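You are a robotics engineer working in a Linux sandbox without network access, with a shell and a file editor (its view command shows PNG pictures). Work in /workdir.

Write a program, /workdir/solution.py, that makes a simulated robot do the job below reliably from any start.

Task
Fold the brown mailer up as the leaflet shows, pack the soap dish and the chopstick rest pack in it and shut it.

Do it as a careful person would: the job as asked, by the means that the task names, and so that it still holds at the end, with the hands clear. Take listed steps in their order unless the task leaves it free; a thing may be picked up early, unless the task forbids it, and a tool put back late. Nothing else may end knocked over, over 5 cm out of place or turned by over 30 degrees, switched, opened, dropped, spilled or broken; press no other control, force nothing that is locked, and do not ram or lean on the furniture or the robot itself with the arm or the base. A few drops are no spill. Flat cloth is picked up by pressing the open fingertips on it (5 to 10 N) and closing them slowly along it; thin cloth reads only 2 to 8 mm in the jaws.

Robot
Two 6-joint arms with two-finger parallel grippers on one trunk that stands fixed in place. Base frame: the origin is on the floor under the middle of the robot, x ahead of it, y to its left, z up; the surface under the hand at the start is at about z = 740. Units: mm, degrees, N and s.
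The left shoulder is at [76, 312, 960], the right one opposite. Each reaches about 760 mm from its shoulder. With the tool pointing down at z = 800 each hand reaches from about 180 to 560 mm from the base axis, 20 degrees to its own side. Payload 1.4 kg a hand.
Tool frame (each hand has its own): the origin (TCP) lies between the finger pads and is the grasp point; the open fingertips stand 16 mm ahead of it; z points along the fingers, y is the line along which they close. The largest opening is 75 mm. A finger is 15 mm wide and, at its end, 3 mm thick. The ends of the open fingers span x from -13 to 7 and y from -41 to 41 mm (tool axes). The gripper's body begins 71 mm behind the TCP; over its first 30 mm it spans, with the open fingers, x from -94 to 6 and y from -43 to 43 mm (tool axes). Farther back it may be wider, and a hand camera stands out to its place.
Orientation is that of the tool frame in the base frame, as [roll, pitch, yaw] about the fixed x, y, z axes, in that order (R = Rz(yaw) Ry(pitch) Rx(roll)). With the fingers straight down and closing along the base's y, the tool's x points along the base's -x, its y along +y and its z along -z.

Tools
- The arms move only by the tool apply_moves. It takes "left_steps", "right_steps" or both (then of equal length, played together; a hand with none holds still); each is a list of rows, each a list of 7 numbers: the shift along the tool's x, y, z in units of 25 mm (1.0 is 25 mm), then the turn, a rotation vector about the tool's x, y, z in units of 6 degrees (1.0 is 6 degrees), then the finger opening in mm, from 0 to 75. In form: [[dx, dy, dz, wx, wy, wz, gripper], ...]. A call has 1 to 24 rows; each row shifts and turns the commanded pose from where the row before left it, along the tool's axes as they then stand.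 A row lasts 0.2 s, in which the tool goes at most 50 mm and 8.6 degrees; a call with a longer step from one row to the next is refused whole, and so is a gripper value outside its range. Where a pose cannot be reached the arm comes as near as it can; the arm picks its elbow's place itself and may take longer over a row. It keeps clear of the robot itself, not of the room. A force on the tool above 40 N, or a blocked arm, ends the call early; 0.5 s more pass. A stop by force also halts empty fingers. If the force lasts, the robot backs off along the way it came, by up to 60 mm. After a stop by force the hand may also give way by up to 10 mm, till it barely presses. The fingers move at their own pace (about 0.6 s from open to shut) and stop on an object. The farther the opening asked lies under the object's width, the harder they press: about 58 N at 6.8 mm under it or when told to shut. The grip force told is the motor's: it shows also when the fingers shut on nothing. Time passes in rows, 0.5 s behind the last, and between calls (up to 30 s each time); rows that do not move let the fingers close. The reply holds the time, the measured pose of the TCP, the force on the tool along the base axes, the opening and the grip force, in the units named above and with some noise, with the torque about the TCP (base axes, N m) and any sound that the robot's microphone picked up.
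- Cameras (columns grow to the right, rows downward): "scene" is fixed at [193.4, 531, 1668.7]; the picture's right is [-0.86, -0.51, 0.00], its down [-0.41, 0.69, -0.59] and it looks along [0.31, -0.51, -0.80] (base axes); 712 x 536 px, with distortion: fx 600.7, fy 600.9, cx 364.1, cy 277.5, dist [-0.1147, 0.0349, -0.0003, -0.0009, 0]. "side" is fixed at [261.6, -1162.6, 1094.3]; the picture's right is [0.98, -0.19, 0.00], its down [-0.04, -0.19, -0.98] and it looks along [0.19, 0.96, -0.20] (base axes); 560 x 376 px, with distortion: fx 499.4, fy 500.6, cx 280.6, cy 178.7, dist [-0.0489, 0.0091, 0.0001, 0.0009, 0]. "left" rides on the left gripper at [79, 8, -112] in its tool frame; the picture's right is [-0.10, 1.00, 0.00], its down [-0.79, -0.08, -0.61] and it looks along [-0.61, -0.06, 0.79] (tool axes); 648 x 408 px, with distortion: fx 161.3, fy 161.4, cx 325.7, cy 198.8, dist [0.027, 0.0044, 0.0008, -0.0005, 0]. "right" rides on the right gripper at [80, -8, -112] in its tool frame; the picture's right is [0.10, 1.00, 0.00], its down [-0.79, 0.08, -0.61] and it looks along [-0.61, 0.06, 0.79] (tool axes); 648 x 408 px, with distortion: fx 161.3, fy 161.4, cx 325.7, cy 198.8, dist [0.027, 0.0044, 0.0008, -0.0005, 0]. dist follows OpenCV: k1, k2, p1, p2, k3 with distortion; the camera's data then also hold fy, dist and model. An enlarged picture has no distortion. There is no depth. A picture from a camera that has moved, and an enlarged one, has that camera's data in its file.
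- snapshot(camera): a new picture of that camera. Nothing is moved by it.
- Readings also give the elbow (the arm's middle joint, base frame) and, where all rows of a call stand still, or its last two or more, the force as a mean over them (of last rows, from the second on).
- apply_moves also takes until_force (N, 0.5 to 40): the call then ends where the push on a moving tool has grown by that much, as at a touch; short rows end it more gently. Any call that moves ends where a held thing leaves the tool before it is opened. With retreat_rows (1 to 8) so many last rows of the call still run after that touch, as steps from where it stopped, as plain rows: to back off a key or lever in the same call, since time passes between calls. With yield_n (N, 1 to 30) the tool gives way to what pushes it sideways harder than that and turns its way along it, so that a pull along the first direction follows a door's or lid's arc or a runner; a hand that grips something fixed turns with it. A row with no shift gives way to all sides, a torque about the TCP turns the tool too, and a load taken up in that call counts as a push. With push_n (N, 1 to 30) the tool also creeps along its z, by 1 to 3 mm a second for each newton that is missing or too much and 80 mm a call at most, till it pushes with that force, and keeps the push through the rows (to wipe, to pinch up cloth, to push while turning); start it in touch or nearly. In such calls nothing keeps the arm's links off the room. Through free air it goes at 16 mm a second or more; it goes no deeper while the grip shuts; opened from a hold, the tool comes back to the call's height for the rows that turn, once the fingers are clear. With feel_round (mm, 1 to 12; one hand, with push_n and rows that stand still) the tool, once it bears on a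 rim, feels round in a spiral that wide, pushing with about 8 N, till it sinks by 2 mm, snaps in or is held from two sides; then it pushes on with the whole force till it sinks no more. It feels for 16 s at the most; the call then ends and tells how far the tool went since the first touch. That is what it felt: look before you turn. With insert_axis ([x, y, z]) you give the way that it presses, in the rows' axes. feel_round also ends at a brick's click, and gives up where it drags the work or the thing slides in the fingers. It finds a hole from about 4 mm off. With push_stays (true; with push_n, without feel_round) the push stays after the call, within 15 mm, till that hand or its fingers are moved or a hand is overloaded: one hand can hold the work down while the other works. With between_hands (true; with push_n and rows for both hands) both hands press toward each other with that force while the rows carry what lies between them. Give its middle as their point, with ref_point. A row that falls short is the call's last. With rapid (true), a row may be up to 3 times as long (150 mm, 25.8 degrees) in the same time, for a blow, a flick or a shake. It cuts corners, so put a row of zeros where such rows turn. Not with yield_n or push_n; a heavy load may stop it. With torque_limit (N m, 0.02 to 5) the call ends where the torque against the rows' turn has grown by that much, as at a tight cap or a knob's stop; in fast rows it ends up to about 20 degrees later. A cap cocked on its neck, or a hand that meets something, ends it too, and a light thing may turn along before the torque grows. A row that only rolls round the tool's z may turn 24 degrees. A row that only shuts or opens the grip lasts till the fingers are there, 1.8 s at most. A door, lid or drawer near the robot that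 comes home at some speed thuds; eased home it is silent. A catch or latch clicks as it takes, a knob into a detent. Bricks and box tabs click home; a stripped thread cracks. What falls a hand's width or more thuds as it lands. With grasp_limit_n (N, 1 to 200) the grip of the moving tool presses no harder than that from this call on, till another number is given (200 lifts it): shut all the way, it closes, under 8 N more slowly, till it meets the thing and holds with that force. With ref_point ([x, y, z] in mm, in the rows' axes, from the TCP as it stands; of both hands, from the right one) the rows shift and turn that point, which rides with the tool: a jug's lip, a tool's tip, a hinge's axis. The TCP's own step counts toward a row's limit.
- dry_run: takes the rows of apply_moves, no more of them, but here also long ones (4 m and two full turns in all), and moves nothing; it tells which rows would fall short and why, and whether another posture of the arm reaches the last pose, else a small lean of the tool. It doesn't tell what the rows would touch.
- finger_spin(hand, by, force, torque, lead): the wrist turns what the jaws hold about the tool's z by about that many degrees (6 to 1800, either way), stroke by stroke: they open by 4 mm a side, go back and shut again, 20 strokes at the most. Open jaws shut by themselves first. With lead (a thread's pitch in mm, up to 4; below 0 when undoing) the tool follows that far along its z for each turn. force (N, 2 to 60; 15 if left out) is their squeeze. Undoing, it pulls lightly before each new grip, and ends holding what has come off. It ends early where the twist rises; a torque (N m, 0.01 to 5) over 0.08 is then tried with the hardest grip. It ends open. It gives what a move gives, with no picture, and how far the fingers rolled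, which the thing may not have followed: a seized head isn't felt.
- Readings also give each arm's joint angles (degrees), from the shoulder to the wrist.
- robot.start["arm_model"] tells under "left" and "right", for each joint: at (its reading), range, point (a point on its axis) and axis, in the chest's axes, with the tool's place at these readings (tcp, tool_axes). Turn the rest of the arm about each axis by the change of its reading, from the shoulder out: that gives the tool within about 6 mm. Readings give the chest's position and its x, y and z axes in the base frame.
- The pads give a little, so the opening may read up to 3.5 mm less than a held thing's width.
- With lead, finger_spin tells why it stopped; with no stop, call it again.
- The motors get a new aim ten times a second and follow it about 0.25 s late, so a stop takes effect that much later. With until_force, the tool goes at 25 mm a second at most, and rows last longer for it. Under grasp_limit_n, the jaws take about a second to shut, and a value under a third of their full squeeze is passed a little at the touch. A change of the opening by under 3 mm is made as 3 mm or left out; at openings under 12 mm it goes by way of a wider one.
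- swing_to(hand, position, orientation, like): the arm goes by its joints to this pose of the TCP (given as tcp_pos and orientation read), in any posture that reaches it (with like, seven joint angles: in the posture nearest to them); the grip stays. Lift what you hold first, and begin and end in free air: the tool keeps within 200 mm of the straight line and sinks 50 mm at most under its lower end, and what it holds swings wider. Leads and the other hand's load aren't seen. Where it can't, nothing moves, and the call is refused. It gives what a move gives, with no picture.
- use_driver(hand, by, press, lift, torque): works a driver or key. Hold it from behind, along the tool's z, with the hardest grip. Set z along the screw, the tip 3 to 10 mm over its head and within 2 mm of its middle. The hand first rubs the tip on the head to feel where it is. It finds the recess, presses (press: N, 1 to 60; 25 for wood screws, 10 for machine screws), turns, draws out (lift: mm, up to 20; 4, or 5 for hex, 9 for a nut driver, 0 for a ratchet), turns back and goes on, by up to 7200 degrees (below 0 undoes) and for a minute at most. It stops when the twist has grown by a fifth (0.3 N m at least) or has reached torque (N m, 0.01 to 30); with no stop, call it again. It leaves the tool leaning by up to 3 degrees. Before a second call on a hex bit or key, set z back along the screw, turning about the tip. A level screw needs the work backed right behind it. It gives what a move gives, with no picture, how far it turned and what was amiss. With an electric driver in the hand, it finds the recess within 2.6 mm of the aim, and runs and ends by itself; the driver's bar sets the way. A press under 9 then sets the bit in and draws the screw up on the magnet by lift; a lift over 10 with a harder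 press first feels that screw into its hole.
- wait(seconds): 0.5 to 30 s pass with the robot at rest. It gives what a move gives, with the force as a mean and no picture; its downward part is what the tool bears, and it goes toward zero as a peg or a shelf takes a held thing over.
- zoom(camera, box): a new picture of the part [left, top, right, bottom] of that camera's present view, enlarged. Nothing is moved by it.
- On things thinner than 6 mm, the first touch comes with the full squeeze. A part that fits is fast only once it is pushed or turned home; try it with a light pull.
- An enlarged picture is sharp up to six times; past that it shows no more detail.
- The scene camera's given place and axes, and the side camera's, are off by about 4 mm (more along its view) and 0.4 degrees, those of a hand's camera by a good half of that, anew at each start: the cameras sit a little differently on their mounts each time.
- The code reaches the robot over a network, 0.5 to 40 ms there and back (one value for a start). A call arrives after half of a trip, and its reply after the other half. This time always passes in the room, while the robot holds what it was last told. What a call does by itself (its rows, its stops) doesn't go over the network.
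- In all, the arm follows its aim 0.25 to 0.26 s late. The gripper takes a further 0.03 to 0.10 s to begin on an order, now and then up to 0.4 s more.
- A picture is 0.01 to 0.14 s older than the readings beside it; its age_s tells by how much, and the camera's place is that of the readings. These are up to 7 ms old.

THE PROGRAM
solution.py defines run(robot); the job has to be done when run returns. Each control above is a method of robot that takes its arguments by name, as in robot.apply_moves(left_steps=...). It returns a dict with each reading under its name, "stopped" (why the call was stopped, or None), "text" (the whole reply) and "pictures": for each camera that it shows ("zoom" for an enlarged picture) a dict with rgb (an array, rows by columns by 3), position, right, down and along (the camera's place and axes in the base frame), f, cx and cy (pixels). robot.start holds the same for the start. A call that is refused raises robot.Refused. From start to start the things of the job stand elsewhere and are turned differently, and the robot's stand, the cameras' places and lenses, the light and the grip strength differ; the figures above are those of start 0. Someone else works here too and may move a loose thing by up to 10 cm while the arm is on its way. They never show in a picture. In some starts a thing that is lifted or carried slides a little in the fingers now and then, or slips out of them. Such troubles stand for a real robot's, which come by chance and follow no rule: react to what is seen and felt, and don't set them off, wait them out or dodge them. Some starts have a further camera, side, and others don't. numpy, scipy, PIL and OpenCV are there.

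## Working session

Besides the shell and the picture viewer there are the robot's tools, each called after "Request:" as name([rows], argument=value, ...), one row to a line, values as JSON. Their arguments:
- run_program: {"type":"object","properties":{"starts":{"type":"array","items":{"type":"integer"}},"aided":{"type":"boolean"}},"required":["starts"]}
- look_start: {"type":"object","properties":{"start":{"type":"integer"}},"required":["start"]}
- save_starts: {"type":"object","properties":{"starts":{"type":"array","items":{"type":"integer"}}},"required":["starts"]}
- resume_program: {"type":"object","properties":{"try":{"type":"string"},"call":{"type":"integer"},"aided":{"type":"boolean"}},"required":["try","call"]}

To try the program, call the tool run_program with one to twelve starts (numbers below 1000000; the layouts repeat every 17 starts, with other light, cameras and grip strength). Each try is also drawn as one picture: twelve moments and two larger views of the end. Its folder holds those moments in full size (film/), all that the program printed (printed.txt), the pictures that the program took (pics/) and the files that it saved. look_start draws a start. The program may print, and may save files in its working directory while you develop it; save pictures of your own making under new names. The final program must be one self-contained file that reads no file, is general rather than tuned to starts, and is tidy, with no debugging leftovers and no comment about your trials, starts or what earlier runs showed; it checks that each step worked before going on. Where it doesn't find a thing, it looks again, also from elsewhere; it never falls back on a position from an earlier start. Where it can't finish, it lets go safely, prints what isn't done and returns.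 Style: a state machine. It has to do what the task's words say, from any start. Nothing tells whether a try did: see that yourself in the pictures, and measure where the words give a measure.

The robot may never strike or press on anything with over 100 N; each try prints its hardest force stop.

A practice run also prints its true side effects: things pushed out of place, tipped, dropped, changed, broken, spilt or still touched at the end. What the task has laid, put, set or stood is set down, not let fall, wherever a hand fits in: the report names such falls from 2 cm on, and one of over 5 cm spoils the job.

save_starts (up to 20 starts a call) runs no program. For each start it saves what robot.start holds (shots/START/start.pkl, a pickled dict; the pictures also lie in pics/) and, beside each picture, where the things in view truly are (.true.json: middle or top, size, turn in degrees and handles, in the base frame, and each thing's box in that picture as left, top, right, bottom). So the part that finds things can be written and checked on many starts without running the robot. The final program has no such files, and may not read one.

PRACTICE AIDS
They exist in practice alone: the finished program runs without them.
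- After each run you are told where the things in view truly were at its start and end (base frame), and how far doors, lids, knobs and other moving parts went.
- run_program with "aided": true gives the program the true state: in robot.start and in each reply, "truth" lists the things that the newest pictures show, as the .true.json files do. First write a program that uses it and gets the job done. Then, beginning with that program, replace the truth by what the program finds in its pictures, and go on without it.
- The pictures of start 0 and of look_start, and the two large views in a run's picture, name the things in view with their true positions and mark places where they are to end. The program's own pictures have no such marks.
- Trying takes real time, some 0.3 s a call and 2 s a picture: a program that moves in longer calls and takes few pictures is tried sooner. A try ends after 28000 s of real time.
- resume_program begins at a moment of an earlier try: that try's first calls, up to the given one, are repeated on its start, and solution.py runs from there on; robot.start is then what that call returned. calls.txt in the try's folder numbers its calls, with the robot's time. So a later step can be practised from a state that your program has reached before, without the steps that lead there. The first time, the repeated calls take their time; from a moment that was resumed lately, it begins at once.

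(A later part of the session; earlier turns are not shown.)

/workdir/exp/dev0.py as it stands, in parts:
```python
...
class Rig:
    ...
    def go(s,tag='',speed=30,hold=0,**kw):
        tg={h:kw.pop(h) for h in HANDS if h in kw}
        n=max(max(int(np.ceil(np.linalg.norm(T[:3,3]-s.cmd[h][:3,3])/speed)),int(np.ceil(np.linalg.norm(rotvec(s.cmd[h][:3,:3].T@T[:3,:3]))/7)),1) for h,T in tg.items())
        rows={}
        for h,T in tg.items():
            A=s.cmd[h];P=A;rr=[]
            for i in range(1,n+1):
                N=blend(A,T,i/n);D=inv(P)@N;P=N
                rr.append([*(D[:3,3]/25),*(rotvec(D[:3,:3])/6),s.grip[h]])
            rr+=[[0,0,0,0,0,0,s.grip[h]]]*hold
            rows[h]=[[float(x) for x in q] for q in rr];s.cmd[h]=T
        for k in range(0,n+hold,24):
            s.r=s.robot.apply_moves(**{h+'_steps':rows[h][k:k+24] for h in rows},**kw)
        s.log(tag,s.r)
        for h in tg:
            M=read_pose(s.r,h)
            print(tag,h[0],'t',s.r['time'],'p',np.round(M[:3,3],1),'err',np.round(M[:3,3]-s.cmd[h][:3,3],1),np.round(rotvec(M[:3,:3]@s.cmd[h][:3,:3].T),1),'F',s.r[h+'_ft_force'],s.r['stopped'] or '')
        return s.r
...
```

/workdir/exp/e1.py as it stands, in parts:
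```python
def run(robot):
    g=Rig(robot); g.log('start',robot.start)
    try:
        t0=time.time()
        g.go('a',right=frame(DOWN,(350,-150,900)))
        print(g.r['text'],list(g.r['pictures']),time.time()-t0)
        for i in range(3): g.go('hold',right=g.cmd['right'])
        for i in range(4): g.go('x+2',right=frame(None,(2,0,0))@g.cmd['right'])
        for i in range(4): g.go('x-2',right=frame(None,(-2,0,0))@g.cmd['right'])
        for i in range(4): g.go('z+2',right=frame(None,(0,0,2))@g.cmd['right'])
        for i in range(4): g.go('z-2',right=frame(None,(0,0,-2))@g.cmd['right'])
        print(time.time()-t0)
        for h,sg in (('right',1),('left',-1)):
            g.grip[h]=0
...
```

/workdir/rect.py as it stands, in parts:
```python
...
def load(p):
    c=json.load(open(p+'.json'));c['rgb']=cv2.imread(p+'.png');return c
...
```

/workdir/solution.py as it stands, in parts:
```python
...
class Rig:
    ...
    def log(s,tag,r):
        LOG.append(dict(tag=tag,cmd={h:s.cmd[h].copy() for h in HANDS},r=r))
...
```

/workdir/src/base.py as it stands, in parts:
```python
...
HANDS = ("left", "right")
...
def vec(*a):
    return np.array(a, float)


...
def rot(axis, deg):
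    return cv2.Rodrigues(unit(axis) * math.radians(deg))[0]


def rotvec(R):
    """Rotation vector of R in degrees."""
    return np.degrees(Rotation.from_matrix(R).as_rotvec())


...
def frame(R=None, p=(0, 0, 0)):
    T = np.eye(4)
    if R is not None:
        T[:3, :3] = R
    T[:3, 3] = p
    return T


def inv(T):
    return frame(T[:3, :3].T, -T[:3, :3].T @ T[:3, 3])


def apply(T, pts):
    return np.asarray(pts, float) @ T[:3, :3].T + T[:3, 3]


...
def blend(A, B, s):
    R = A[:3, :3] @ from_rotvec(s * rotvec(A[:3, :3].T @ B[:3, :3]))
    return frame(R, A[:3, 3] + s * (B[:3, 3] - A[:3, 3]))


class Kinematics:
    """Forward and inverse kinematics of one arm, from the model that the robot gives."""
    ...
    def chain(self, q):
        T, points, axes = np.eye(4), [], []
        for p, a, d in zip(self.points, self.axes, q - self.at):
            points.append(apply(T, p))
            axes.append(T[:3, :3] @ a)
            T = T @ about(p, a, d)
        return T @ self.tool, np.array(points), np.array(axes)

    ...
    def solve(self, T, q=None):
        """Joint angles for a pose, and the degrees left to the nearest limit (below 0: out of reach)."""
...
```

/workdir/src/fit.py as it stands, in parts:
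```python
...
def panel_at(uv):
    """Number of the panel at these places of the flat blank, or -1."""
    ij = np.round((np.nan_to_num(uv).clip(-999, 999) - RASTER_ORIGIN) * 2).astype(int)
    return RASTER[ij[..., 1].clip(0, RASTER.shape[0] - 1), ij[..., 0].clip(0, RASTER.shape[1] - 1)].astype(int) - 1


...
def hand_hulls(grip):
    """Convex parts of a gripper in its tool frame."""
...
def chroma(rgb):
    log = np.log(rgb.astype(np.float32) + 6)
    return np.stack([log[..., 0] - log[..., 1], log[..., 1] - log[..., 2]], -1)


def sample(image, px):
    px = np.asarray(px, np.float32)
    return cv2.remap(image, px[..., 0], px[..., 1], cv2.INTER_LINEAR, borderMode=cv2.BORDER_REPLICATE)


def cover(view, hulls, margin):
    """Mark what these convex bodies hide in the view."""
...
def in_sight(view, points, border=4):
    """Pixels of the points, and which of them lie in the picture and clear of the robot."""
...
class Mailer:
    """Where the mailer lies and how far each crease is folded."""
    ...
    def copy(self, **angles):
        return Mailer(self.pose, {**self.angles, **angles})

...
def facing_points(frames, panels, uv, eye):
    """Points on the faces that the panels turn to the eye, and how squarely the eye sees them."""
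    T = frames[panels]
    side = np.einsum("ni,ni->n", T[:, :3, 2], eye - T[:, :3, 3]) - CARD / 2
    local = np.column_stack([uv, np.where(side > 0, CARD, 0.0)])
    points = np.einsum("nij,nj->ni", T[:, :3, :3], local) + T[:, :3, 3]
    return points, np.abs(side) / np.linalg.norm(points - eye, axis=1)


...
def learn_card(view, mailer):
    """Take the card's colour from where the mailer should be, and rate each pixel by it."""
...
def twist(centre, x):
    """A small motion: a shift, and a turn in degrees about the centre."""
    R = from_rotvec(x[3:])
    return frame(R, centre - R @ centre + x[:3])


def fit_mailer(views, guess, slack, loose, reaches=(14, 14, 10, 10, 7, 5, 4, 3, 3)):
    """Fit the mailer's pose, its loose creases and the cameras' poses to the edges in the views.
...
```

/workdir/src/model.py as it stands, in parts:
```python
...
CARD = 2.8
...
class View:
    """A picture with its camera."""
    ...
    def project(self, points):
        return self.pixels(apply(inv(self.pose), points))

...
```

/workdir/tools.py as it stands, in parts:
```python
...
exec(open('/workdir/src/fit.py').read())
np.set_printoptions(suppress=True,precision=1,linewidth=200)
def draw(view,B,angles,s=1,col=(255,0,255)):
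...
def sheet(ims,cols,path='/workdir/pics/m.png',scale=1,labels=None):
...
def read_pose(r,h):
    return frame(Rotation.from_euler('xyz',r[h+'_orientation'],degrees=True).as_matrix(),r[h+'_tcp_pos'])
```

```bash
cd /workdir && cat > src/rig.py <<'E'


TABLE = 740.0
TIP = frame(None, (0, 0, 16))
DOWN = np.diag([-1.0, 1.0, -1.0])
GIVE = np.degrees(1 / vec(80, 80, 80, 20, 20, 20))    # degrees that each joint yields to one N m
DRAG = vec(0.15, 0.45, 0.5, 0.3, 0.15, 0.25)          # degrees that each joint trails by friction


class Trouble(Exception):
    """A step cannot be done."""


def skew(a):
    return np.array([[0, -a[2], a[1]], [a[2], 0, -a[0]], [-a[1], a[0], 0]])


def shifted(T, d):
    return frame(T[:3, :3], T[:3, 3] + d)


class Aim:
    """A pose for the fingertips, with the opening and the force that they are to exert there."""

    def __init__(self, pose, grip=None, force=(0, 0, 0), pace=30.0):
        self.pose, self.grip, self.force, self.pace = pose, grip, np.array(force, float), pace


class Arm:
    """One arm: its readings, its calibration, and the rows that take its fingertips along a path."""

    def __init__(self, start, hand):
        self.hand = hand
        self.side = 1 if hand == "right" else -1
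        self.kin = Kinematics(start, hand)
        self.bias, self.sag, self.mount = np.zeros(6), np.zeros(3), np.zeros(6)
        self.read(start)
        self.command, self.q_aim, self.trim = self.reading.copy(), self.q.copy(), np.zeros(6)
        self.aim = Aim(self.tip, self.width)
        self.camera = inv(self.reading) @ View(start["pictures"][hand]).pose

    def read(self, reply):
        R = Rotation.from_euler("xyz", reply[self.hand + "_orientation"], degrees=True).as_matrix()
        self.reading = frame(R, reply[self.hand + "_tcp_pos"])
        self.q = self.kin.solve(self.reading, np.array(reply[self.hand + "_joint angles"])[Kinematics.USED])[0]
        self.force = np.array(reply[self.hand + "_ft_force"], float)
        self.width = float(np.clip(reply[self.hand + "_grip_width"], 0, 75))

    def levers(self, q):
        """How far the hand hangs out from the three lifting joints, in metres."""
        _, points, axes = self.kin.chain(q)
        hand = points[5] + 80 * self.side * axes[5]
        return np.einsum("ni,ni->n", np.cross(hand - points[1:4], -Z), axes[1:4]) / 1000

    def error(self, q):
        return self.bias + np.r_[0, self.sag * self.levers(q), 0, 0]

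    @property
    def tool(self):
        return self.kin.chain(self.q + self.error(self.q))[0]

    @property
    def tip(self):
        return self.tool @ TIP

    def joints_for(self, pose, near=None):
        q, room = self.kin.solve(pose @ inv(TIP), self.q_aim if near is None else near)
        return q - self.error(q), room

    def row(self, aim, nudge=None):
        """The row that leads to this aim, allowing for the joints' friction and softness."""
        q, room = self.joints_for(aim.pose)
        if room < 0:
            raise Trouble(f"the {self.hand} hand cannot reach {np.round(aim.pose[:3, 3])}")
        step = q - self.q_aim
        self.trim += (DRAG * np.sign(step) - self.trim) * (1 - np.exp(-np.abs(step) / 0.3))
        if nudge is not None:
            self.trim += nudge
        _, points, axes = self.kin.chain(q)
        torque = np.einsum("ni,ni->n", np.cross(aim.pose[:3, 3] - points, aim.force), axes) / 1000
        command = self.kin.chain(q + self.trim + GIVE * torque)[0]
        change = inv(self.command) @ command
        self.command, self.q_aim, self.aim = command, q, aim
        return [float(x) for x in (*change[:3, 3] / 25, *rotvec(change[:3, :3]) / 6, aim.grip)]

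    def spread(self, aims):
        """Fill in the aims so that each is one row from the last."""
        out, last = [], self.aim
        for aim in aims:
            grip = last.grip if aim.grip is None else aim.grip
            push = np.linalg.norm(aim.force - last.force)
            turn = np.linalg.norm(rotvec(last.pose[:3, :3].T @ aim.pose[:3, :3]))
            count = max(1, math.ceil(max(np.linalg.norm(aim.pose[:3, 3] - last.pose[:3, 3]) / aim.pace,
                                         (turn + push) / 6.0, push / 3.0) - 1e-6))
            out += [Aim(blend(last.pose, aim.pose, s), grip, last.force + s * (aim.force - last.force))
                    for s in np.arange(1, count + 1) / count]
            last = out[-1]
        return out


class Rig:
    """The robot with both arms and its cameras."""

    def __init__(self, robot):
        self.robot = robot
        self.arms = {hand: Arm(robot.start, hand) for hand in HANDS}
        self.fixed = {name: np.zeros(6) for name in robot.start["pictures"] if name not in HANDS}
        self.calibrated = False
        self.heard = ""

    def send(self, rows, **options):
        reply = self.robot.apply_moves(**{hand + "_steps": r for hand, r in rows.items()}, **options)
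        for arm in self.arms.values():
            arm.read(reply)
        self.heard += reply["text"]
        return reply

    def move(self, paths, **options):
        """Play a list of aims for each of the given arms, together."""
        paths = {arm: arm.spread(aims) for arm, aims in paths.items()}
        count = max(map(len, paths.values()))
        for first in range(0, count, 24):
            rows = {arm.hand: [arm.row(path[min(i, len(path) - 1)]) for i in range(first, min(first + 24, count))]
                    for arm, path in paths.items()}
            reply = self.send(rows, **options)
            if reply["stopped"]:
                raise Trouble(reply["stopped"])

    def settle(self, arms, tolerance=0.8, tries=3):
        """Nudge the joints until the readings are at the aim."""
        for _ in range(tries):
            off = [arm for arm in arms if np.linalg.norm(arm.tip[:3, 3] - arm.aim.pose[:3, 3]) > tolerance]
            if not off:
                break
            self.send({arm.hand: [arm.row(arm.aim, np.clip(arm.q_aim - arm.q, -1, 1))] for arm in off})

    def view(self, camera, picture=None):
        """A picture, with the camera's pose corrected and the grippers marked in it."""
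        view = View(picture or self.robot.snapshot(camera=camera)["pictures"][camera])
        view.name = camera
        if camera in HANDS:
            arm = self.arms[camera]
            view.given = arm.tool @ twist(arm.camera[:3, 3], arm.mount) @ arm.camera
            view.pivot = arm.tip[:3, 3]
            mm, degrees = (1.2, 0.35) if self.calibrated else (8, 4)
            loaded = 1 + np.linalg.norm(arm.aim.force) / 6
            view.doubt = np.diag(np.repeat([mm * loaded, degrees * loaded], 3) ** 2)
        else:
            view.given = twist(view.pivot, self.fixed[camera]) @ view.pose
            if self.calibrated:
                view.doubt = np.diag(np.repeat([0.4, 0.02], 3) ** 2)
        view.pose = view.given.copy()
        cover(view, [apply(arm.tool, hull) for arm in self.arms.values() for hull in hand_hulls(arm.width)], 3)
        return view

    def calibrate(self, sightings, pose):
        """Find the joints' and cameras' errors from views of the flat blank, each fitted to the given pose.

        A sighting is a fitted view with the joint readings at its time. Returns the blank's corrected pose.
        """
        start = {"left": 0, "right": 15, **{name: 36 + 6 * i for i, name in enumerate(self.fixed)}}
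        arm_prior = [2.5] * 6 + [1.5] * 3 + [2.0] * 3 + [0.25] * 3
        prior = np.array(arm_prior * 2 + [30, 30, 1, 0.01, 0.01, 10] + [4, 4, 4, 0.4, 0.4, 0.4] * len(self.fixed))

        def take(x):
            for hand, arm in self.arms.items():
                arm.bias, arm.sag, arm.mount = np.split(x[start[hand]:start[hand] + 15], [6, 9])
            for name in self.fixed:
                self.fixed[name] = x[start[name]:start[name] + 6]
            return twist(pose[:3, 3], x[30:36])

        def misfit(x):
            shift, out = take(x), [x / prior]
            for view, q in sightings:
                if view.name in HANDS:
                    arm = self.arms[view.name]
                    camera = arm.kin.chain(q + arm.error(q))[0] @ twist(arm.camera[:3, 3], arm.mount) @ arm.camera
                    centre, scale = view.pivot, np.repeat([0.7, 0.2], 3)
                else:
                    camera = twist(view.pivot, self.fixed[view.name]) @ view.given
                    centre, scale = pose[:3, 3], np.repeat([0.3, 0.3], 3)
                gap = shift @ view.pose @ inv(camera)
                out.append(np.r_[apply(gap, centre) - centre, rotvec(gap[:3, :3])] / scale)
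            return np.concatenate(out)

        x = np.zeros(len(prior))
        J = np.array([misfit(d) for d in np.eye(len(x)) * 0.01]).T * 100 - 100 * misfit(x)[:, None]
        for _ in range(5):
            x = x - np.linalg.lstsq(J, misfit(x), rcond=None)[0]
        self.misfit = float(np.sqrt(np.mean(misfit(x)[len(x):] ** 2)))
        self.calibrated = True
        for arm in self.arms.values():
            arm.aim = Aim(arm.kin.chain(arm.q_aim + arm.error(arm.q_aim))[0] @ TIP, arm.aim.grip)
        return take(x) @ pose


def attitude(heading, lean=0.0, roll=0.0, sway=0.0):
    """Tool axes: fingers down, rolled about themselves, tips leaning ahead (and swayed left), then headed."""
    return rot(Z, heading) @ rot(X, sway) @ rot(Y, -lean) @ rot(Z, roll) @ DOWN


CELL = 4.0
MAP = np.stack(np.meshgrid(np.arange(-60, 1000, CELL), np.arange(-760, 760, CELL), indexing="ij"), -1)


def from_above(view, z):
    """The view laid on the level z, cell by cell of the map, and where it shows that level."""
    points = np.column_stack([MAP.reshape(-1, 2), np.full(MAP[..., 0].size, z)])
    px, ok = in_sight(view, points, 1)
    smooth = cv2.GaussianBlur(view.rgb.astype(np.float32), (0, 0), 0.8)
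    return sample(smooth, px.reshape(MAP.shape)), ok.reshape(MAP.shape[:2])


def is_table(rgb):
    tint = chroma(rgb)
    return (tint[..., 0] < -0.1) & (tint[..., 1] > -0.05) & (rgb.mean(-1) > 20)


def is_card(rgb):
    tint = chroma(rgb)
    return (tint[..., 0] > 0.06) & (tint[..., 1] > 0.2) & (tint.sum(-1) > 0.38) & (rgb.mean(-1) > 35)


def find_blank(views):
    """The flat blank's rough pose: where its shape covers the most card and the least table."""
    votes = np.zeros(MAP.shape[:2], np.float32)
    for view in views:
        rgb, seen = from_above(view, TABLE + CARD)
        votes += seen * (is_card(rgb).astype(np.float32) - is_table(rgb))
    half = 80
    cells = np.stack(np.meshgrid(*[np.arange(-half, half + 1) * CELL] * 2, indexing="ij"), -1)
    best = (-np.inf, None)
    for yaw in range(-180, 180, 3):
        shape = (panel_at(cells @ rot(Z, yaw)[:2, :2]) >= 0).astype(np.float32)
        pattern = 2 * shape - cv2.dilate(shape, cv2.getStructuringElement(cv2.MORPH_ELLIPSE, (15, 15)))
        score = cv2.filter2D(votes, -1, pattern, borderType=cv2.BORDER_CONSTANT)
        score[(MAP[..., 0] < 180) | (MAP[..., 0] > 700)] = -np.inf
        at = np.unravel_index(np.argmax(score), score.shape)
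        if score[at] > best[0]:
            best = (score[at], frame(rot(Z, yaw), (*MAP[at], TABLE)))
    return Mailer(best[1])
E
sed -i "s#^np.set_print#exec(open('/workdir/src/rig.py').read())\nnp.set_print#" tools.py
cat >> tools.py <<'E'
class FakeRobot:
    def __init__(s,n): s.start=pickle.load(open(f'/workdir/shots/{n}/start.pkl','rb'))
def truth(n):
    T={}
    for f in glob.glob(f'/workdir/shots/{n}/pics/*.true.json'):
        for t in json.load(open(f))['things']: T[t['name']]=t
    return T
E
cat > a.py <<'E'
from tools import *
ims=[]
for s in range(17):
    g=Rig(FakeRobot(s));V=[g.view(c,p) for c,p in g.robot.start['pictures'].items()]
    t=time.time();m=find_blank(V[:3]);T=truth(s)
    for v in V: learn_card(v,m)
    m2=fit_mailer(V,m,[15,15,.01,.01,.01,5],{'lid':2,'back':1,'tuck':1,'front':1})
    print(s,m.pose[:2,3]-T['brown mailer']['centre'][:2],round(m.yaw-T['brown mailer']['yaw']),m2.pose[:2,3]-T['brown mailer']['centre'][:2],round(m2.yaw-T['brown mailer']['yaw'],1),[round(v.found/max(v.sought,1),2).item() for v in V],V[1].offset,V[2].offset,{k[13:]:t['now'] for k,t in T.items() if t.get('now')},round(time.time()-t,1))
    rgb,ok=from_above(V[0],742);ims.append((rgb*ok[...,None]).astype(np.uint8)[::-1,::-1])
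sheet(ims,5,labels=range(17))
E
python3 a.py
```

```text
0 [ 4. -5.] 0 [ 2.1 -1.4] 0.2 [0.98, 0.95, 0.95, 0.91] [-2.6  2.  -2.4  1.8 -0.4 -0. ] [ 0.5  0.4 -1.3 -0.3  0.2 -1.1] {} 0.9
1 [-6. -3.] 0 [-1.9  1.3] 0.5 [0.99, 0.97, 0.94, 0.93] [ 1.8  3.3 -3.7  2.2 -2.2  0.2] [-0.   2.6 -3.6 -0.9 -0.2  2.8] {} 0.9
2 [-3. -9.] 2 [-0.9  0.1] -0.3 [0.95, 0.86, 0.98, 0.79] [-4.2 12.4 -0.5  2.  -2.7 -1. ] [ 2.   2.8  2.6  1.2 -1.1 -1.2] {} 0.9
3 [ 9. -4.] 0 [ 6.1 -6. ] -0.3 [0.9, 0.96, 0.95, 0.95] [ 2.9  3.1 -0.4  1.6 -2.  -0.4] [ 3.9  2.1  0.4  0.2  4.7 -0.4] {} 0.9
4 [ 3. -3.] 1 [ 2.1 -1.4] 0.2 [0.94, 0.99, 0.93, 0.93] [ 0.4  3.2 -1.9  0.6 -2.3 -2.8] [ 2.1  3.9 -0.   0.5  5.6  1.8] {} 0.9
5 [-6. -7.] 0 [ 2.  -1.3] 0.2 [0.97, 0.93, 0.91, 0.97] [-1.3  0.8 -1.   0.5 -0.7 -0.8] [ 2.2  9.2  2.1  1.8  1.4 -2.1] {} 0.9
6 [11. -1.] 1 [ 0.  -1.8] -0.3 [1.0, 0.91, 0.91, 0.93] [  1.3 -12.1  -0.1  -4.6   1.9   4.5] [ 1.6 -0.2 -1.7 -0.4 -0.  -1.8] {} 0.8
7 [-9.  2.] 0 [-1.7 -0.3] 0.0 [0.99, 0.97, 0.9, 0.98] [-1.8  1.8 -0.7 -1.1 -2.1 -1.2] [ 0.4  2.8 -7.8  1.1 -0.8 -2.2] {} 0.8
8 [-2. -5.] 2 [-0.4 -0.3] -0.1 [0.99, 0.95, 0.96, 0.99] [-3.2  1.8 -0.8  1.   1.  -1.4] [ 1.6  2.9  1.2 -0.6 -3.7 -0.4] {} 0.8
9 [9. 9.] 1 [2.2 0.7] 0.5 [0.98, 1.0, 0.2, 0.82] [-3.5 -3.9  2.3 -2.  -0.8  1.4] [ 2.9 -0.1  2.6 -0.8 -3.2 -2.5] {} 0.9
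10 [ 3. -1.] -2 [1.6 6.1] 0.7 [0.99, 0.94, 0.94, 0.78] [-0.6  2.7 -1.5 -1.3 -0.2  1.6] [ 0.1  6.7 -2.4  1.2  1.9 -0.2] {} 0.8
11 [-8. 10.] -3 [ 0.7 -2.5] -0.1 [0.93, 0.95, 0.98, 0.91] [-1.8 -7.3 -0.4 -1.4 -3.3 -1.7] [ 0.4  8.6 -2.1  1.1  3.3  2.8] {} 0.8
12 [-4. -1.] 2 [0.4 1.5] 0.5 [1.0, 0.96, 0.95, 0.96] [-2.6  4.3 -0.4 -0.8 -0.6 -3.1] [-0.8  2.2  1.3  0.8 -0.3 -2.9] {} 0.9
13 [ 1. -3.] 2 [-0.1 -2.6] -0.1 [0.93, 0.97, 0.98, 0.93] [ 1.6 -4.2 -3.4 -0.5  3.5 -5. ] [-0.4 -2.2  1.   0.8 -0.5  3.9] {} 0.8
14 [ 1. 13.] -1 [ 2.9 -3.6] -0.1 [0.98, 0.95, 0.87, 0.77] [-0.7 10.1  1.8  2.8  3.6 -2.9] [ 5.5 -6.1 -1.6 -2.1  1.1  1.3] {} 0.8
15 [ 4. -6.] 2 [ 1.1 -2.1] 0.1 [1.0, 0.93, 0.97, 0.98] [-0.9  4.8 -1.1  1.7 -2.3 -0.6] [ 3.2 -1.1 -6.7  0.3  0.9 -3.5] {} 0.9
16 [ 1. 11.] -5 [-0.2  4.5] -0.1 [0.94, 0.95, 0.95, 0.67] [-3.8 -2.7  4.7 -2.1  0.1  3.5] [-0.3 -1.3  0.2 -2.   2.3 -0.6] {} 0.9
```

View /workdir/pics/m.png

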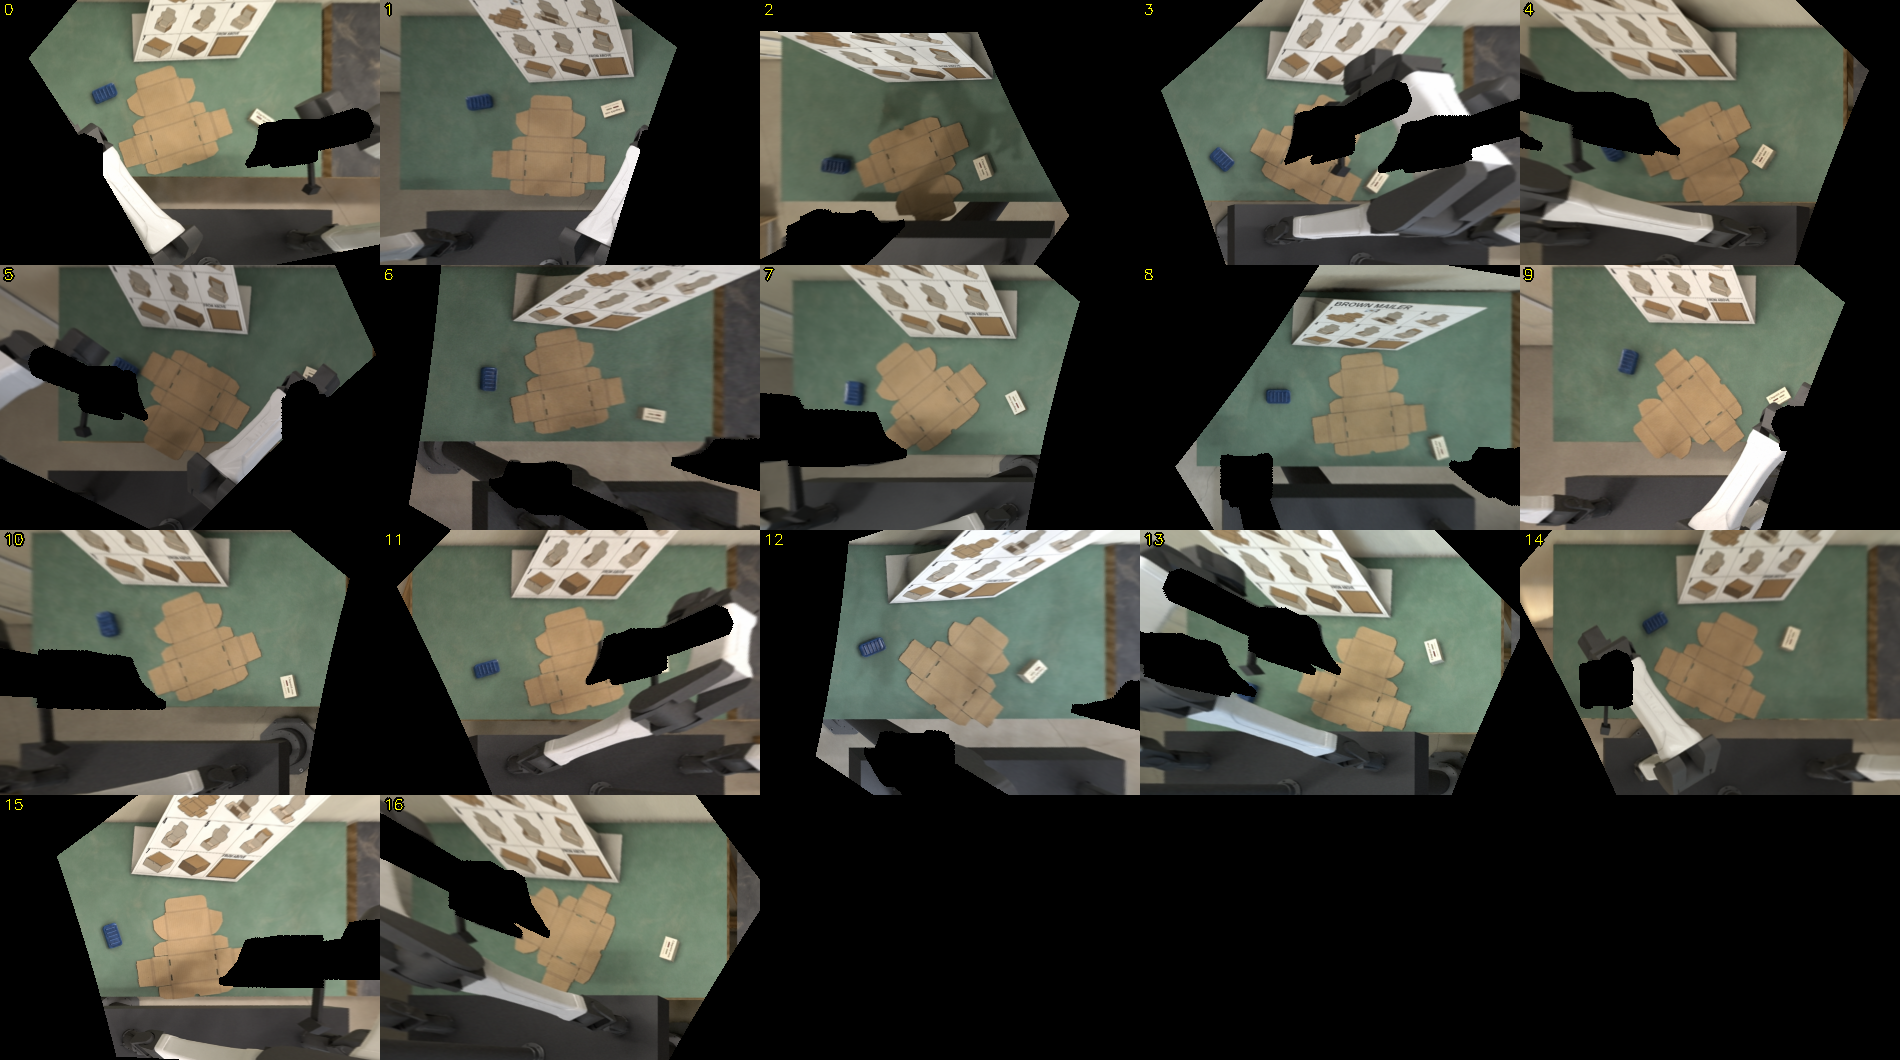

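```bash
cd /workdir && cat > exp/dev.py <<'E'


import pickle, os, traceback
np.set_printoptions(suppress=True,precision=1,linewidth=200)
class Counter:
    def __init__(s,robot,n=0): s._r=robot; s.n=n; s.start=robot.start; s.Refused=robot.Refused; s.truth={}; s.log=[]; s.t=0
    def __getattr__(s,name):
        f=getattr(s._r,name)
        def call(**kw):
            s.n+=1
            r=f(**kw)
            s.t=r.get('time',s.t)
            for t in r.get('truth') or []: s.truth[t['name']]=t
            s.log.append((s.n,name,kw,{k:v for k,v in r.items() if k!='pictures'}))
            for line in r['text'].split('\n'):
                if name=='apply_moves' and not line.startswith(('left_','right_','chest','time','left joints','right joints')): print('   !',s.n,line)
            return r
        return call
SHORT={'front wall':'front','back wall':'back','lid':'lid','tuck flap':'tuck'}
for a,b in (('right','R'),('left','L')):
    for c,d in (('front ear','front_ear'),('back ear','back_ear'),('outer wall','outer'),('wall top','top'),('inner wall','inner'),('lid wing','wing')): SHORT[a+' '+c]=d+b
def tr(robot):
    T=robot.truth; robot.truth={}
    m=T.get('brown mailer')
    return (f"box {m['centre']} {m['yaw']} t{m['tilt']} " if m else '')+' '.join(f"{SHORT[k[13:]]}={t['now']:.0f}" for k,t in sorted(T.items()) if abs(t.get('now',0))>0.5)
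def st(rig,tag=''):
    print(f'[{rig.robot.n} {rig.robot.t:.0f}s] {tag}',' | '.join(f"{a.hand[0]} {a.tip[:3,3]} e{a.tip[:3,3]-a.aim.pose[:3,3]} F{a.force}" for a in rig.arms.values()))
def checkpoint(rig,*things):
    r=rig.robot; rig.robot=None
    def plain(o):
        if isinstance(o,(Rig,Arm,Kinematics,Aim,Mailer)): return ('@',type(o).__name__,plain(o.__dict__))
        if isinstance(o,dict): return {k:plain(v) for k,v in o.items()}
        if isinstance(o,list): return [plain(v) for v in o]
        return o
    pickle.dump(plain([rig,*things]),open(f'cp{r.n}.pkl','wb')); rig.robot=r; print('CHECKPOINT',r.n)
def restore(robot):
    import base64
    def rich(o):
        if isinstance(o,tuple) and len(o)==3 and isinstance(o[0],str) and o[0]=='@':
            x=object.__new__(globals()[o[1]]); x.__dict__.update(rich(o[2])); return x
        if isinstance(o,dict): return {k:rich(v) for k,v in o.items()}
        if isinstance(o,list): return [rich(v) for v in o]
        return o
    out=rich(pickle.loads(base64.b64decode(STATE))); out[0].robot=robot; robot.n=STATE_N
    return out
def run(robot):
    robot=Counter(robot);t=time.time()
    try: main(robot)
    except Exception: traceback.print_exc(file=__import__('sys').stdout)
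    pickle.dump(robot.log,open('log.pkl','wb'))
    print('real',round(time.time()-t),' '*2000)
E
cat > mk.py <<'E'
import sys,base64,glob
s=''.join(open(f'src/{n}.py').read() for n in ('base','model','fit','rig'))+open('exp/dev.py').read()+open('exp/common.py').read()+open(f'exp/{sys.argv[1]}.py').read()
if len(sys.argv)>2:
    f=glob.glob(f'runs/{sys.argv[2]}*/cp{sys.argv[3]}.pkl')[0]
    s+=f"\nSTATE={base64.b64encode(open(f,'rb').read())!r}\nSTATE_N={sys.argv[3]}\n"
compile(s,'s','exec');open('solution.py','w').write(s)
E
cat > exp/common.py <<'E'


FLAT=[15,15,.01,.01,.01,5]
def park(arm): return Aim(frame(attitude(0),(280,-arm.side*380,930)),pace=40)
def calib(rig):
    L,R=rig.arms['left'],rig.arms['right']
    V=[rig.view(c,p) for c,p in rig.robot.start['pictures'].items()]
    m=find_blank([v for v in V if v.name!='side'])
    for v in V: learn_card(v,m)
    m=fit_mailer(V,m,FLAT,{})
    c=apply(m.pose,(0,60,0));S=[]
    for k,(dx,dy,z,lean,roll,sway) in enumerate([(0,170,110,0,0,0),(-60,110,50,25,-45,10),(0,130,60,15,60,-20),(30,150,40,20,10,40),(-40,130,60,10,100,0),(0,260,100,10,20,0)]):
        P={}
        for a in (L,R):
            p=vec(np.clip(c[0],350,450)+dx,np.clip(c[1],-60,60)-a.side*dy,TABLE+z)
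            P[a]=[Aim(frame(attitude(a.side*25,lean,a.side*roll,a.side*sway),p),0)]
        rig.move(P); st(rig,'cal')
        rig.settle([L,R]); st(rig,'   ')
        for cam in list(HANDS)+(list(rig.fixed) if k==5 else []):
            v=rig.view(cam);learn_card(v,m);f=fit_mailer([v],m,[1e-3]*6,{},reaches=(24,24,18,14,10,10,7,5,4,3,3))
            if f.quality>.7: S.append((v,rig.arms[cam].q.copy() if cam in HANDS else None))
            else: print('bad',cam,f.quality)
    m=Mailer(rig.calibrate(S,m.pose))
    print('cal',rig.misfit,m.pose[:3,3],m.yaw,[(a.bias,a.sag,a.mount) for a in (L,R)],rig.fixed,tr(rig.robot))
    return m
def look(rig,m,cams,loose={},slack=FLAT,tag=''):
    V=[rig.view(c) for c in cams]
    for v in V: learn_card(v,m)
    f=fit_mailer(V,m,slack,loose)
    print(f'[{rig.robot.n}] look {tag}',f.pose[:3,3],round(f.yaw,1),'q%.2f'%f.quality,' '.join(f'{k}={f.angles[k]:.0f}' for k in loose),[v.offset[:3] for v in V if v.name in HANDS],'TRUE',tr(rig.robot))
    return f
def zoom(rig,cam,p,size):
    v=View(rig.pics[cam]);c=v.project(np.array(p,float));r=size*v.f[0]/np.linalg.norm(p-v.pose[:3,3])
    rig.robot.zoom(camera=cam,box=[int(max(0,c[0]-r*1.3)),int(max(0,c[1]-r)),int(min(v.size[0],c[0]+r*1.3)),int(min(v.size[1],c[1]+r))])
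E
cat > exp/e2.py <<'E'
def main(robot):
    rig=Rig(robot);L,R=rig.arms['left'],rig.arms['right']
    rig.pics={c:{**p,'rgb':np.zeros(p['rgb'].shape[:2]+(0,),np.uint8)} for c,p in robot.start['pictures'].items()}
    m=calib(rig)
    checkpoint(rig,m)
    goal=frame(rot(Z,-90),(390,0,TABLE))
    grab=inv(goal)@frame(attitude(45),apply(goal,(0,20,CARD)))
    T=m.pose@grab
    rig.move({R:[Aim(shifted(T,Z*40),75),Aim(T,pace=10),Aim(T,force=-10*Z)]});st(rig,'press')
    rig.move({R:[Aim(goal@grab,force=-10*Z,pace=10)]});st(rig,'drag')
    rig.move({R:[Aim(goal@grab),Aim(shifted(goal@grab,Z*60))]})
    m=look(rig,Mailer(goal),['scene','right','left'])
    checkpoint(rig,m)
    B=m.pose
    H=frame(attitude(0,10,0,-25),apply(B,(-70,0,CARD)))
    A=attitude(0,35,90)
    def arc(a,r): return apply(B,(45,-57.5-r*math.cos(math.radians(a)),1.7+r*math.sin(math.radians(a))))
    def rad(a): return B[:3,:3]@vec(0,math.cos(math.radians(a)),-math.sin(math.radians(a)))
    T=frame(A,arc(0,72))
    rig.move({R:[Aim(shifted(T,Z*40),0)]})
    rig.move({L:[Aim(shifted(H,Z*40),0),Aim(H,pace=10),Aim(H,force=-12*Z)],R:[Aim(T,pace=10),Aim(T,force=-2*Z)]});st(rig,'down')
    zoom(rig,'side',arc(0,60),60)
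    rig.move({R:[Aim(frame(A,arc(0,62.5)),force=-1.5*Z+2*rad(0),pace=3),Aim(frame(A,arc(0,62.5)),force=-1*Z+5*rad(0))]});st(rig,'in')
    zoom(rig,'side',arc(0,60),60)
    m=look(rig,m,['right'])
    a0=0
    for a1 in (10,30,60,90):
        rig.move({R:[Aim(frame(A,arc(a,62.5)),force=5*rad(a)+1.0*rad(a-90)) for a in np.arange(a0+5,a1+1,5)]});st(rig,f'arc{a1}');a0=a1
        zoom(rig,'side',arc(0,40)+Z*30,60);print(tr(robot))
    rig.move({R:[Aim(shifted(R.aim.pose,(-15,0,10))),Aim(shifted(R.aim.pose,(-40,0,30)))]})
    zoom(rig,'side',arc(0,40)+Z*30,60);print(tr(robot))
    robot.wait(seconds=5)
    robot.snapshot(camera='scene');print(tr(robot))
E
python3 mk.py e2
```

```text
(no output)
```

Request:
run_program(starts=[12], aided=true)

```text
start 12: the program ran to its end; ended at 17 s after 19 calls; force stops 0; side effects: none; picture: runs/004_start12/film.png
truly, at the start (base frame, mm): brown mailer middle [384.0, -7.0, 741.0], turned -128.0 degrees; soap dish middle [530.0, 313.0, 749.0], turned 112.0 degrees; brown mailer inside top [387.0, -9.0, 743.0], turned -128.0 degrees; chopstick rest pack middle [433.0, -319.0, 748.0], turned 134.0 degrees; brown mailer right back ear middle [379.0, -155.0, 741.0], turned to 0.0 degrees (shut 90.0, open 0.0); brown mailer right outer wall middle [306.0, -109.0, 741.0], turned to -0.0 degrees (shut 90.0, open 0.0); brown mailer right wall top middle [285.0, -135.0, 741.0], turned to 0.0 degrees (shut 90.0, open 0.0); brown mailer right inner wall middle [265.0, -161.0, 741.0], turned to 0.0 degrees (shut 90.0, open 0.0); brown mailer right lid wing middle [456.0, -200.0, 741.0], turned to 0.0 degrees (shut 90.0, open 0.0); brown mailer back wall middle [453.0, -60.0, 741.0], turned to -0.0 degrees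 (shut 90.0, open 0.0); brown mailer right front ear middle [242.0, -50.0, 741.0], turned to -0.0 degrees (shut 90.0, open 0.0); brown mailer lid middle [521.0, -113.0, 741.0], turned to -0.0 degrees (shut 90.0, open 0.0); brown mailer front wall middle [315.0, 46.0, 741.0], turned to 0.0 degrees (shut 90.0, open 0.0); brown mailer tuck flap middle [587.0, -163.0, 741.0], turned to -0.0 degrees (shut 90.0, open 0.0); brown mailer left back ear middle [526.0, 36.0, 741.0], turned to 0.0 degrees (shut 90.0, open 0.0); brown mailer left lid wing middle [589.0, -27.0, 741.0], turned to 0.0 degrees (shut 90.0, open 0.0)
truly, at the end (base frame, mm): brown mailer middle [384.0, -7.0, 741.0], turned -128.0 degrees; soap dish middle [530.0, 313.0, 749.0], turned 112.0 degrees; brown mailer inside top [387.0, -9.0, 743.0], turned -128.0 degrees; chopstick rest pack middle [433.0, -319.0, 748.0], turned 134.0 degrees; brown mailer right back ear middle [379.0, -155.0, 741.0], turned to 0.0 degrees (shut 90.0, open 0.0); brown mailer left outer wall middle [462.0, 95.0, 741.0], turned to -0.0 degrees (shut 90.0, open 0.0); brown mailer right lid wing middle [456.0, -200.0, 741.0], turned to 0.0 degrees (shut 90.0, open 0.0); brown mailer left front ear middle [389.0, 141.0, 741.0], turned to -0.0 degrees (shut 90.0, open 0.0); brown mailer left wall top middle [483.0, 121.0, 741.0], turned to 0.0 degrees (shut 90.0, open 0.0); brown mailer front wall middle [315.0, 46.0, 741.0], turned to 0.0 degrees (shut 90.0, open 0.0); brown mailer left inner wall middle [503.0, 147.0, 741.0], turned to 0.0 degrees (shut 90.0, open 0.0); brown mailer back wall middle [453.0, -60.0, 741.0], turned to -0.0 degrees (shut 90.0, open 0.0); brown mailer right outer wall middle [306.0, -109.0, 741.0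], turned to -0.0 degrees (shut 90.0, open 0.0); brown mailer left back ear middle [526.0, 36.0, 741.0], turned to 0.0 degrees (shut 90.0, open 0.0); brown mailer lid middle [521.0, -113.0, 741.0], turned to -0.0 degrees (shut 90.0, open 0.0); brown mailer right wall top middle [285.0, -135.0, 741.0], turned to 0.0 degrees (shut 90.0, open 0.0)
truly, parts that move: brown mailer right back ear turns from 90 (shut) to 0 (open) degrees: 0 at the start, 0 to 0 on the way, 0 at the end; brown mailer right outer wall turns from 90 (shut) to 0 (open) degrees: -0 at the start, -0 to -0 on the way, -0 at the end; brown mailer right wall top turns from 90 (shut) to 0 (open) degrees: 0 at the start, 0 to 0 on the way, 0 at the end; brown mailer right inner wall turns from 90 (shut) to 0 (open) degrees: 0 at the start, 0 to 0 on the way, 0 at the end; brown mailer right lid wing turns from 90 (shut) to 0 (open) degrees: 0 at the start, 0 to 0 on the way, 0 at the end; brown mailer back wall turns from 90 (shut) to 0 (open) degrees: -0 at the start, -0 to -0 on the way, -0 at the end; brown mailer right front ear turns from 90 (shut) to 0 (open) degrees: -0 at the start, -0 to -0 on the way, -0 at the end; brown mailer lid turns from 90 (shut) to 0 (open) degrees: -0 at the start, -0 to -0 on the way, -0 at the end
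in move
    reply = self.send(rows, **options)
  File "solution.py", line 591, in send
    reply = self.robot.apply_moves(**{hand + "_steps": r for hand, r in rows.items()}, **options)
  File "solution.py", line 731, in call
    r=f(**kw)
           ~~~~~~~~~~~~^^
Refused: row 1 steps farther than a row can; nothing moved
real 14
```

```bash
cd /workdir && head -14 runs/004_start12/printed.txt | cut -c1-200; python3 - <<'E'
s=open('src/rig.py').read()
s=s.replace("""        change = inv(self.command) @ command
        self.command,""","""        change = inv(self.command) @ command
        excess = max(np.linalg.norm(change[:3, 3]) / 49, np.linalg.norm(rotvec(change[:3, :3])) / 8.5, 1.0)
        command = blend(self.command, command, 1 / excess)
        change = inv(self.command) @ command
        self.command,""")
open('src/rig.py','w').write(s)
E
python3 mk.py e2
```

```text
[1 4s] cal l [432.1 127.3 850.2] e[ 0.3 -0.8  0.2] F[-0.4  2.1  0.3] | r [ 433.6 -211.5  848.4] e[ 1.7  0.5 -1.6] F[-0.2  0.3 -0.2]
[4 6s]     l [432.  128.1 850.2] e[0.1 0.  0.2] F[-0.3 -0.5  1. ] | r [ 431.8 -212.1  849.2] e[-0.  -0.2 -0.8] F[ 0.9  0.  -0.1]
[7 9s] cal l [371.8  69.3 789. ] e[-0.   1.2 -1. ] F[ 2.  -0.4  0.7] | r [ 371.3 -152.1  789.2] e[-0.5 -0.1 -0.8] F[ 2.8 -0.1 -2.4]
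[10 11s]     l [374.1  66.4 793.2] e[ 2.2 -1.7  3.2] F[-2.1  0.1  0.7] | r [ 372.5 -151.   791.4] e[0.6 0.9 1.4] F[ 2.5  0.6 -0.5]
   ! 13 left hand out of reach, approached as far as the arm can: row 15 (row 15: the arm would meet the other arm; short by 3.0 mm and 6.0 degrees)
   ! 13 right hand out of reach, approached as far as the arm can: row 15 (row 15: the arm would meet the other arm; short by 1.0 mm and 3.0 degrees)
[13 15s] cal l [413.2  82.  797.6] e[-18.6  -6.1  -2.4] F[-0.9  0.8  0.4] | r [ 415.9 -164.2  797.5] e[-16.    7.7  -2.5] F[-0.5  0.2 -0.9]
   ! 14 stops so far: 1
   ! 14 stopped in row 1 (left hand): the arm was blocked (arm near the other arm); the commanded pose is now the measured one
   ! 15 stops so far: 2
   ! 15 stopped in row 1 (left hand): the arm was blocked (arm near the other arm); the commanded pose is now the measured one
   ! 16 stops so far: 3
   ! 16 stopped in row 1 (left hand): the arm was blocked (arm near the other arm); the commanded pose is now the measured one
[16 17s]     l [413.9  82.7 797.9] e[-17.9  -5.4  -2.1] F[ 0.  -0.1  0.3] | r [ 416.1 -164.7  797.5] e[-15.8   7.2  -2.5] F[-0.5  0.2 -0.6]
```

Request:
run_program(starts=[12], aided=true)

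```text
start 12: the program ran to its end; ended at 64 s after 62 calls; force stops 0; side effects: none; picture: runs/005_start12/film.png
truly, at the start (base frame, mm): brown mailer middle [384.0, -7.0, 741.0], turned -128.0 degrees; soap dish middle [530.0, 313.0, 749.0], turned 112.0 degrees; brown mailer inside top [387.0, -9.0, 743.0], turned -128.0 degrees; chopstick rest pack middle [433.0, -319.0, 748.0], turned 134.0 degrees; brown mailer right back ear middle [379.0, -155.0, 741.0], turned to 0.0 degrees (shut 90.0, open 0.0); brown mailer right outer wall middle [306.0, -109.0, 741.0], turned to -0.0 degrees (shut 90.0, open 0.0); brown mailer right wall top middle [285.0, -135.0, 741.0], turned to 0.0 degrees (shut 90.0, open 0.0); brown mailer right inner wall middle [265.0, -161.0, 741.0], turned to 0.0 degrees (shut 90.0, open 0.0); brown mailer right lid wing middle [456.0, -200.0, 741.0], turned to 0.0 degrees (shut 90.0, open 0.0); brown mailer back wall middle [453.0, -60.0, 741.0], turned to -0.0 degrees (shut 90.0, open 0.0); brown mailer right front ear middle [242.0, -50.0, 741.0], turned to -0.0 degrees (shut 90.0, open 0.0); brown mailer lid middle [521.0, -113.0, 741.0], turned to -0.0 degrees (shut 90.0, open 0.0); brown mailer front wall middle [315.0, 46.0, 741.0], turned to 0.0 degrees (shut 90.0, open 0.0); brown mailer tuck flap middle [587.0, -163.0, 741.0], turned to -0.0 degrees (shut 90.0, open 0.0); brown mailer left back ear middle [526.0, 36.0, 741.0], turned to 0.0 degrees (shut 90.0, open 0.0); brown mailer left lid wing middle [589.0, -27.0, 741.0], turned to 0.0 degrees (shut 90.0, open 0.0)
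truly, at the end (base frame, mm): brown mailer middle [384.0, -7.0, 741.0], turned -128.0 degrees; soap dish middle [530.0, 313.0, 749.0], turned 112.0 degrees; brown mailer inside top [387.0, -9.0, 743.0], turned -128.0 degrees; chopstick rest pack middle [433.0, -319.0, 748.0], turned 134.0 degrees; brown mailer left outer wall middle [462.0, 95.0, 741.0], turned to -0.0 degrees (shut 90.0, open 0.0); brown mailer left front ear middle [389.0, 141.0, 741.0], turned to -0.0 degrees (shut 90.0, open 0.0); brown mailer front wall middle [315.0, 46.0, 741.0], turned to 0.0 degrees (shut 90.0, open 0.0); brown mailer left wall top middle [483.0, 121.0, 741.0], turned to 0.0 degrees (shut 90.0, open 0.0); brown mailer left back ear middle [526.0, 36.0, 741.0], turned to 0.0 degrees (shut 90.0, open 0.0); brown mailer left inner wall middle [503.0, 147.0, 741.0], turned to 0.0 degrees (shut 90.0, open 0.0); brown mailer back wall middle [453.0, -60.0, 741.0], turned to -0.0 degrees (shut 90.0, open 0.0); brown mailer right outer wall middle [306.0, -109.0, 741.0], turned to -0.0 degrees (shut 90.0, open 0.0); brown mailer right front ear middle [242.0, -50.0, 741.0], turned to -0.0 degrees (shut 90.0, open 0.0); brown mailer right back ear middle [379.0, -155.0, 741.0], turned to 0.0 degrees (shut 90.0, open 0.0); brown mailer right wall top middle [285.0, -135.0, 741.0], turned to 0.0 degrees (shut 90.0, open 0.0); brown mailer left lid wing middle [589.0, -27.0, 741.0], turned to 0.0 degrees (shut 90.0, open 0.0)
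truly, parts that move: brown mailer right back ear turns from 90 (shut) to 0 (open) degrees: 0 at the start, 0 to 0 on the way, 0 at the end; brown mailer right outer wall turns from 90 (shut) to 0 (open) degrees: -0 at the start, -0 to -0 on the way, -0 at the end; brown mailer right wall top turns from 90 (shut) to 0 (open) degrees: 0 at the start, 0 to 0 on the way, 0 at the end; brown mailer right inner wall turns from 90 (shut) to 0 (open) degrees: 0 at the start, 0 to 0 on the way, 0 at the end; brown mailer right lid wing turns from 90 (shut) to 0 (open) degrees: 0 at the start, 0 to 0 on the way, 0 at the end; brown mailer back wall turns from 90 (shut) to 0 (open) degrees: -0 at the start, -0 to -0 on the way, -0 at the end; brown mailer right front ear turns from 90 (shut) to 0 (open) degrees: -0 at the start, -0 to -0 on the way, -0 at the end; brown mailer lid turns from 90 (shut) to 0 (open) degrees: -0 at the start, -0 to -0 on the way, -0 at the end
28.0 t0 
   ! 55 stops so far: 3
[55 56s] arc60 l [409.1  59.3 819.7] e[19.6 -4.8 76.9] F[ 0.3  0.6 -0.6] | r [385.9 -18.2 853.6] e[83.8 33.9 57.8] F[-3.1 -3.1 -0.6]
box [384.0, -7.0, 741.0] -128.0 t0 
   ! 57 stops so far: 3
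[57 57s] arc90 l [409.1  59.3 819.7] e[19.6 -4.8 76.9] F[ 0.6 -0.7  0.2] | r [404.  -32.1 848.8] e[70.6 19.6 44.6] F[-3.6 -4.6  1. ]
box [384.0, -7.0, 741.0] -128.0 t0 
   ! 59 stops so far: 3
box [384.0, -7.0, 741.0] -128.0 t0 
box [384.0, -7.0, 741.0] -128.0 t0 
real 51
```

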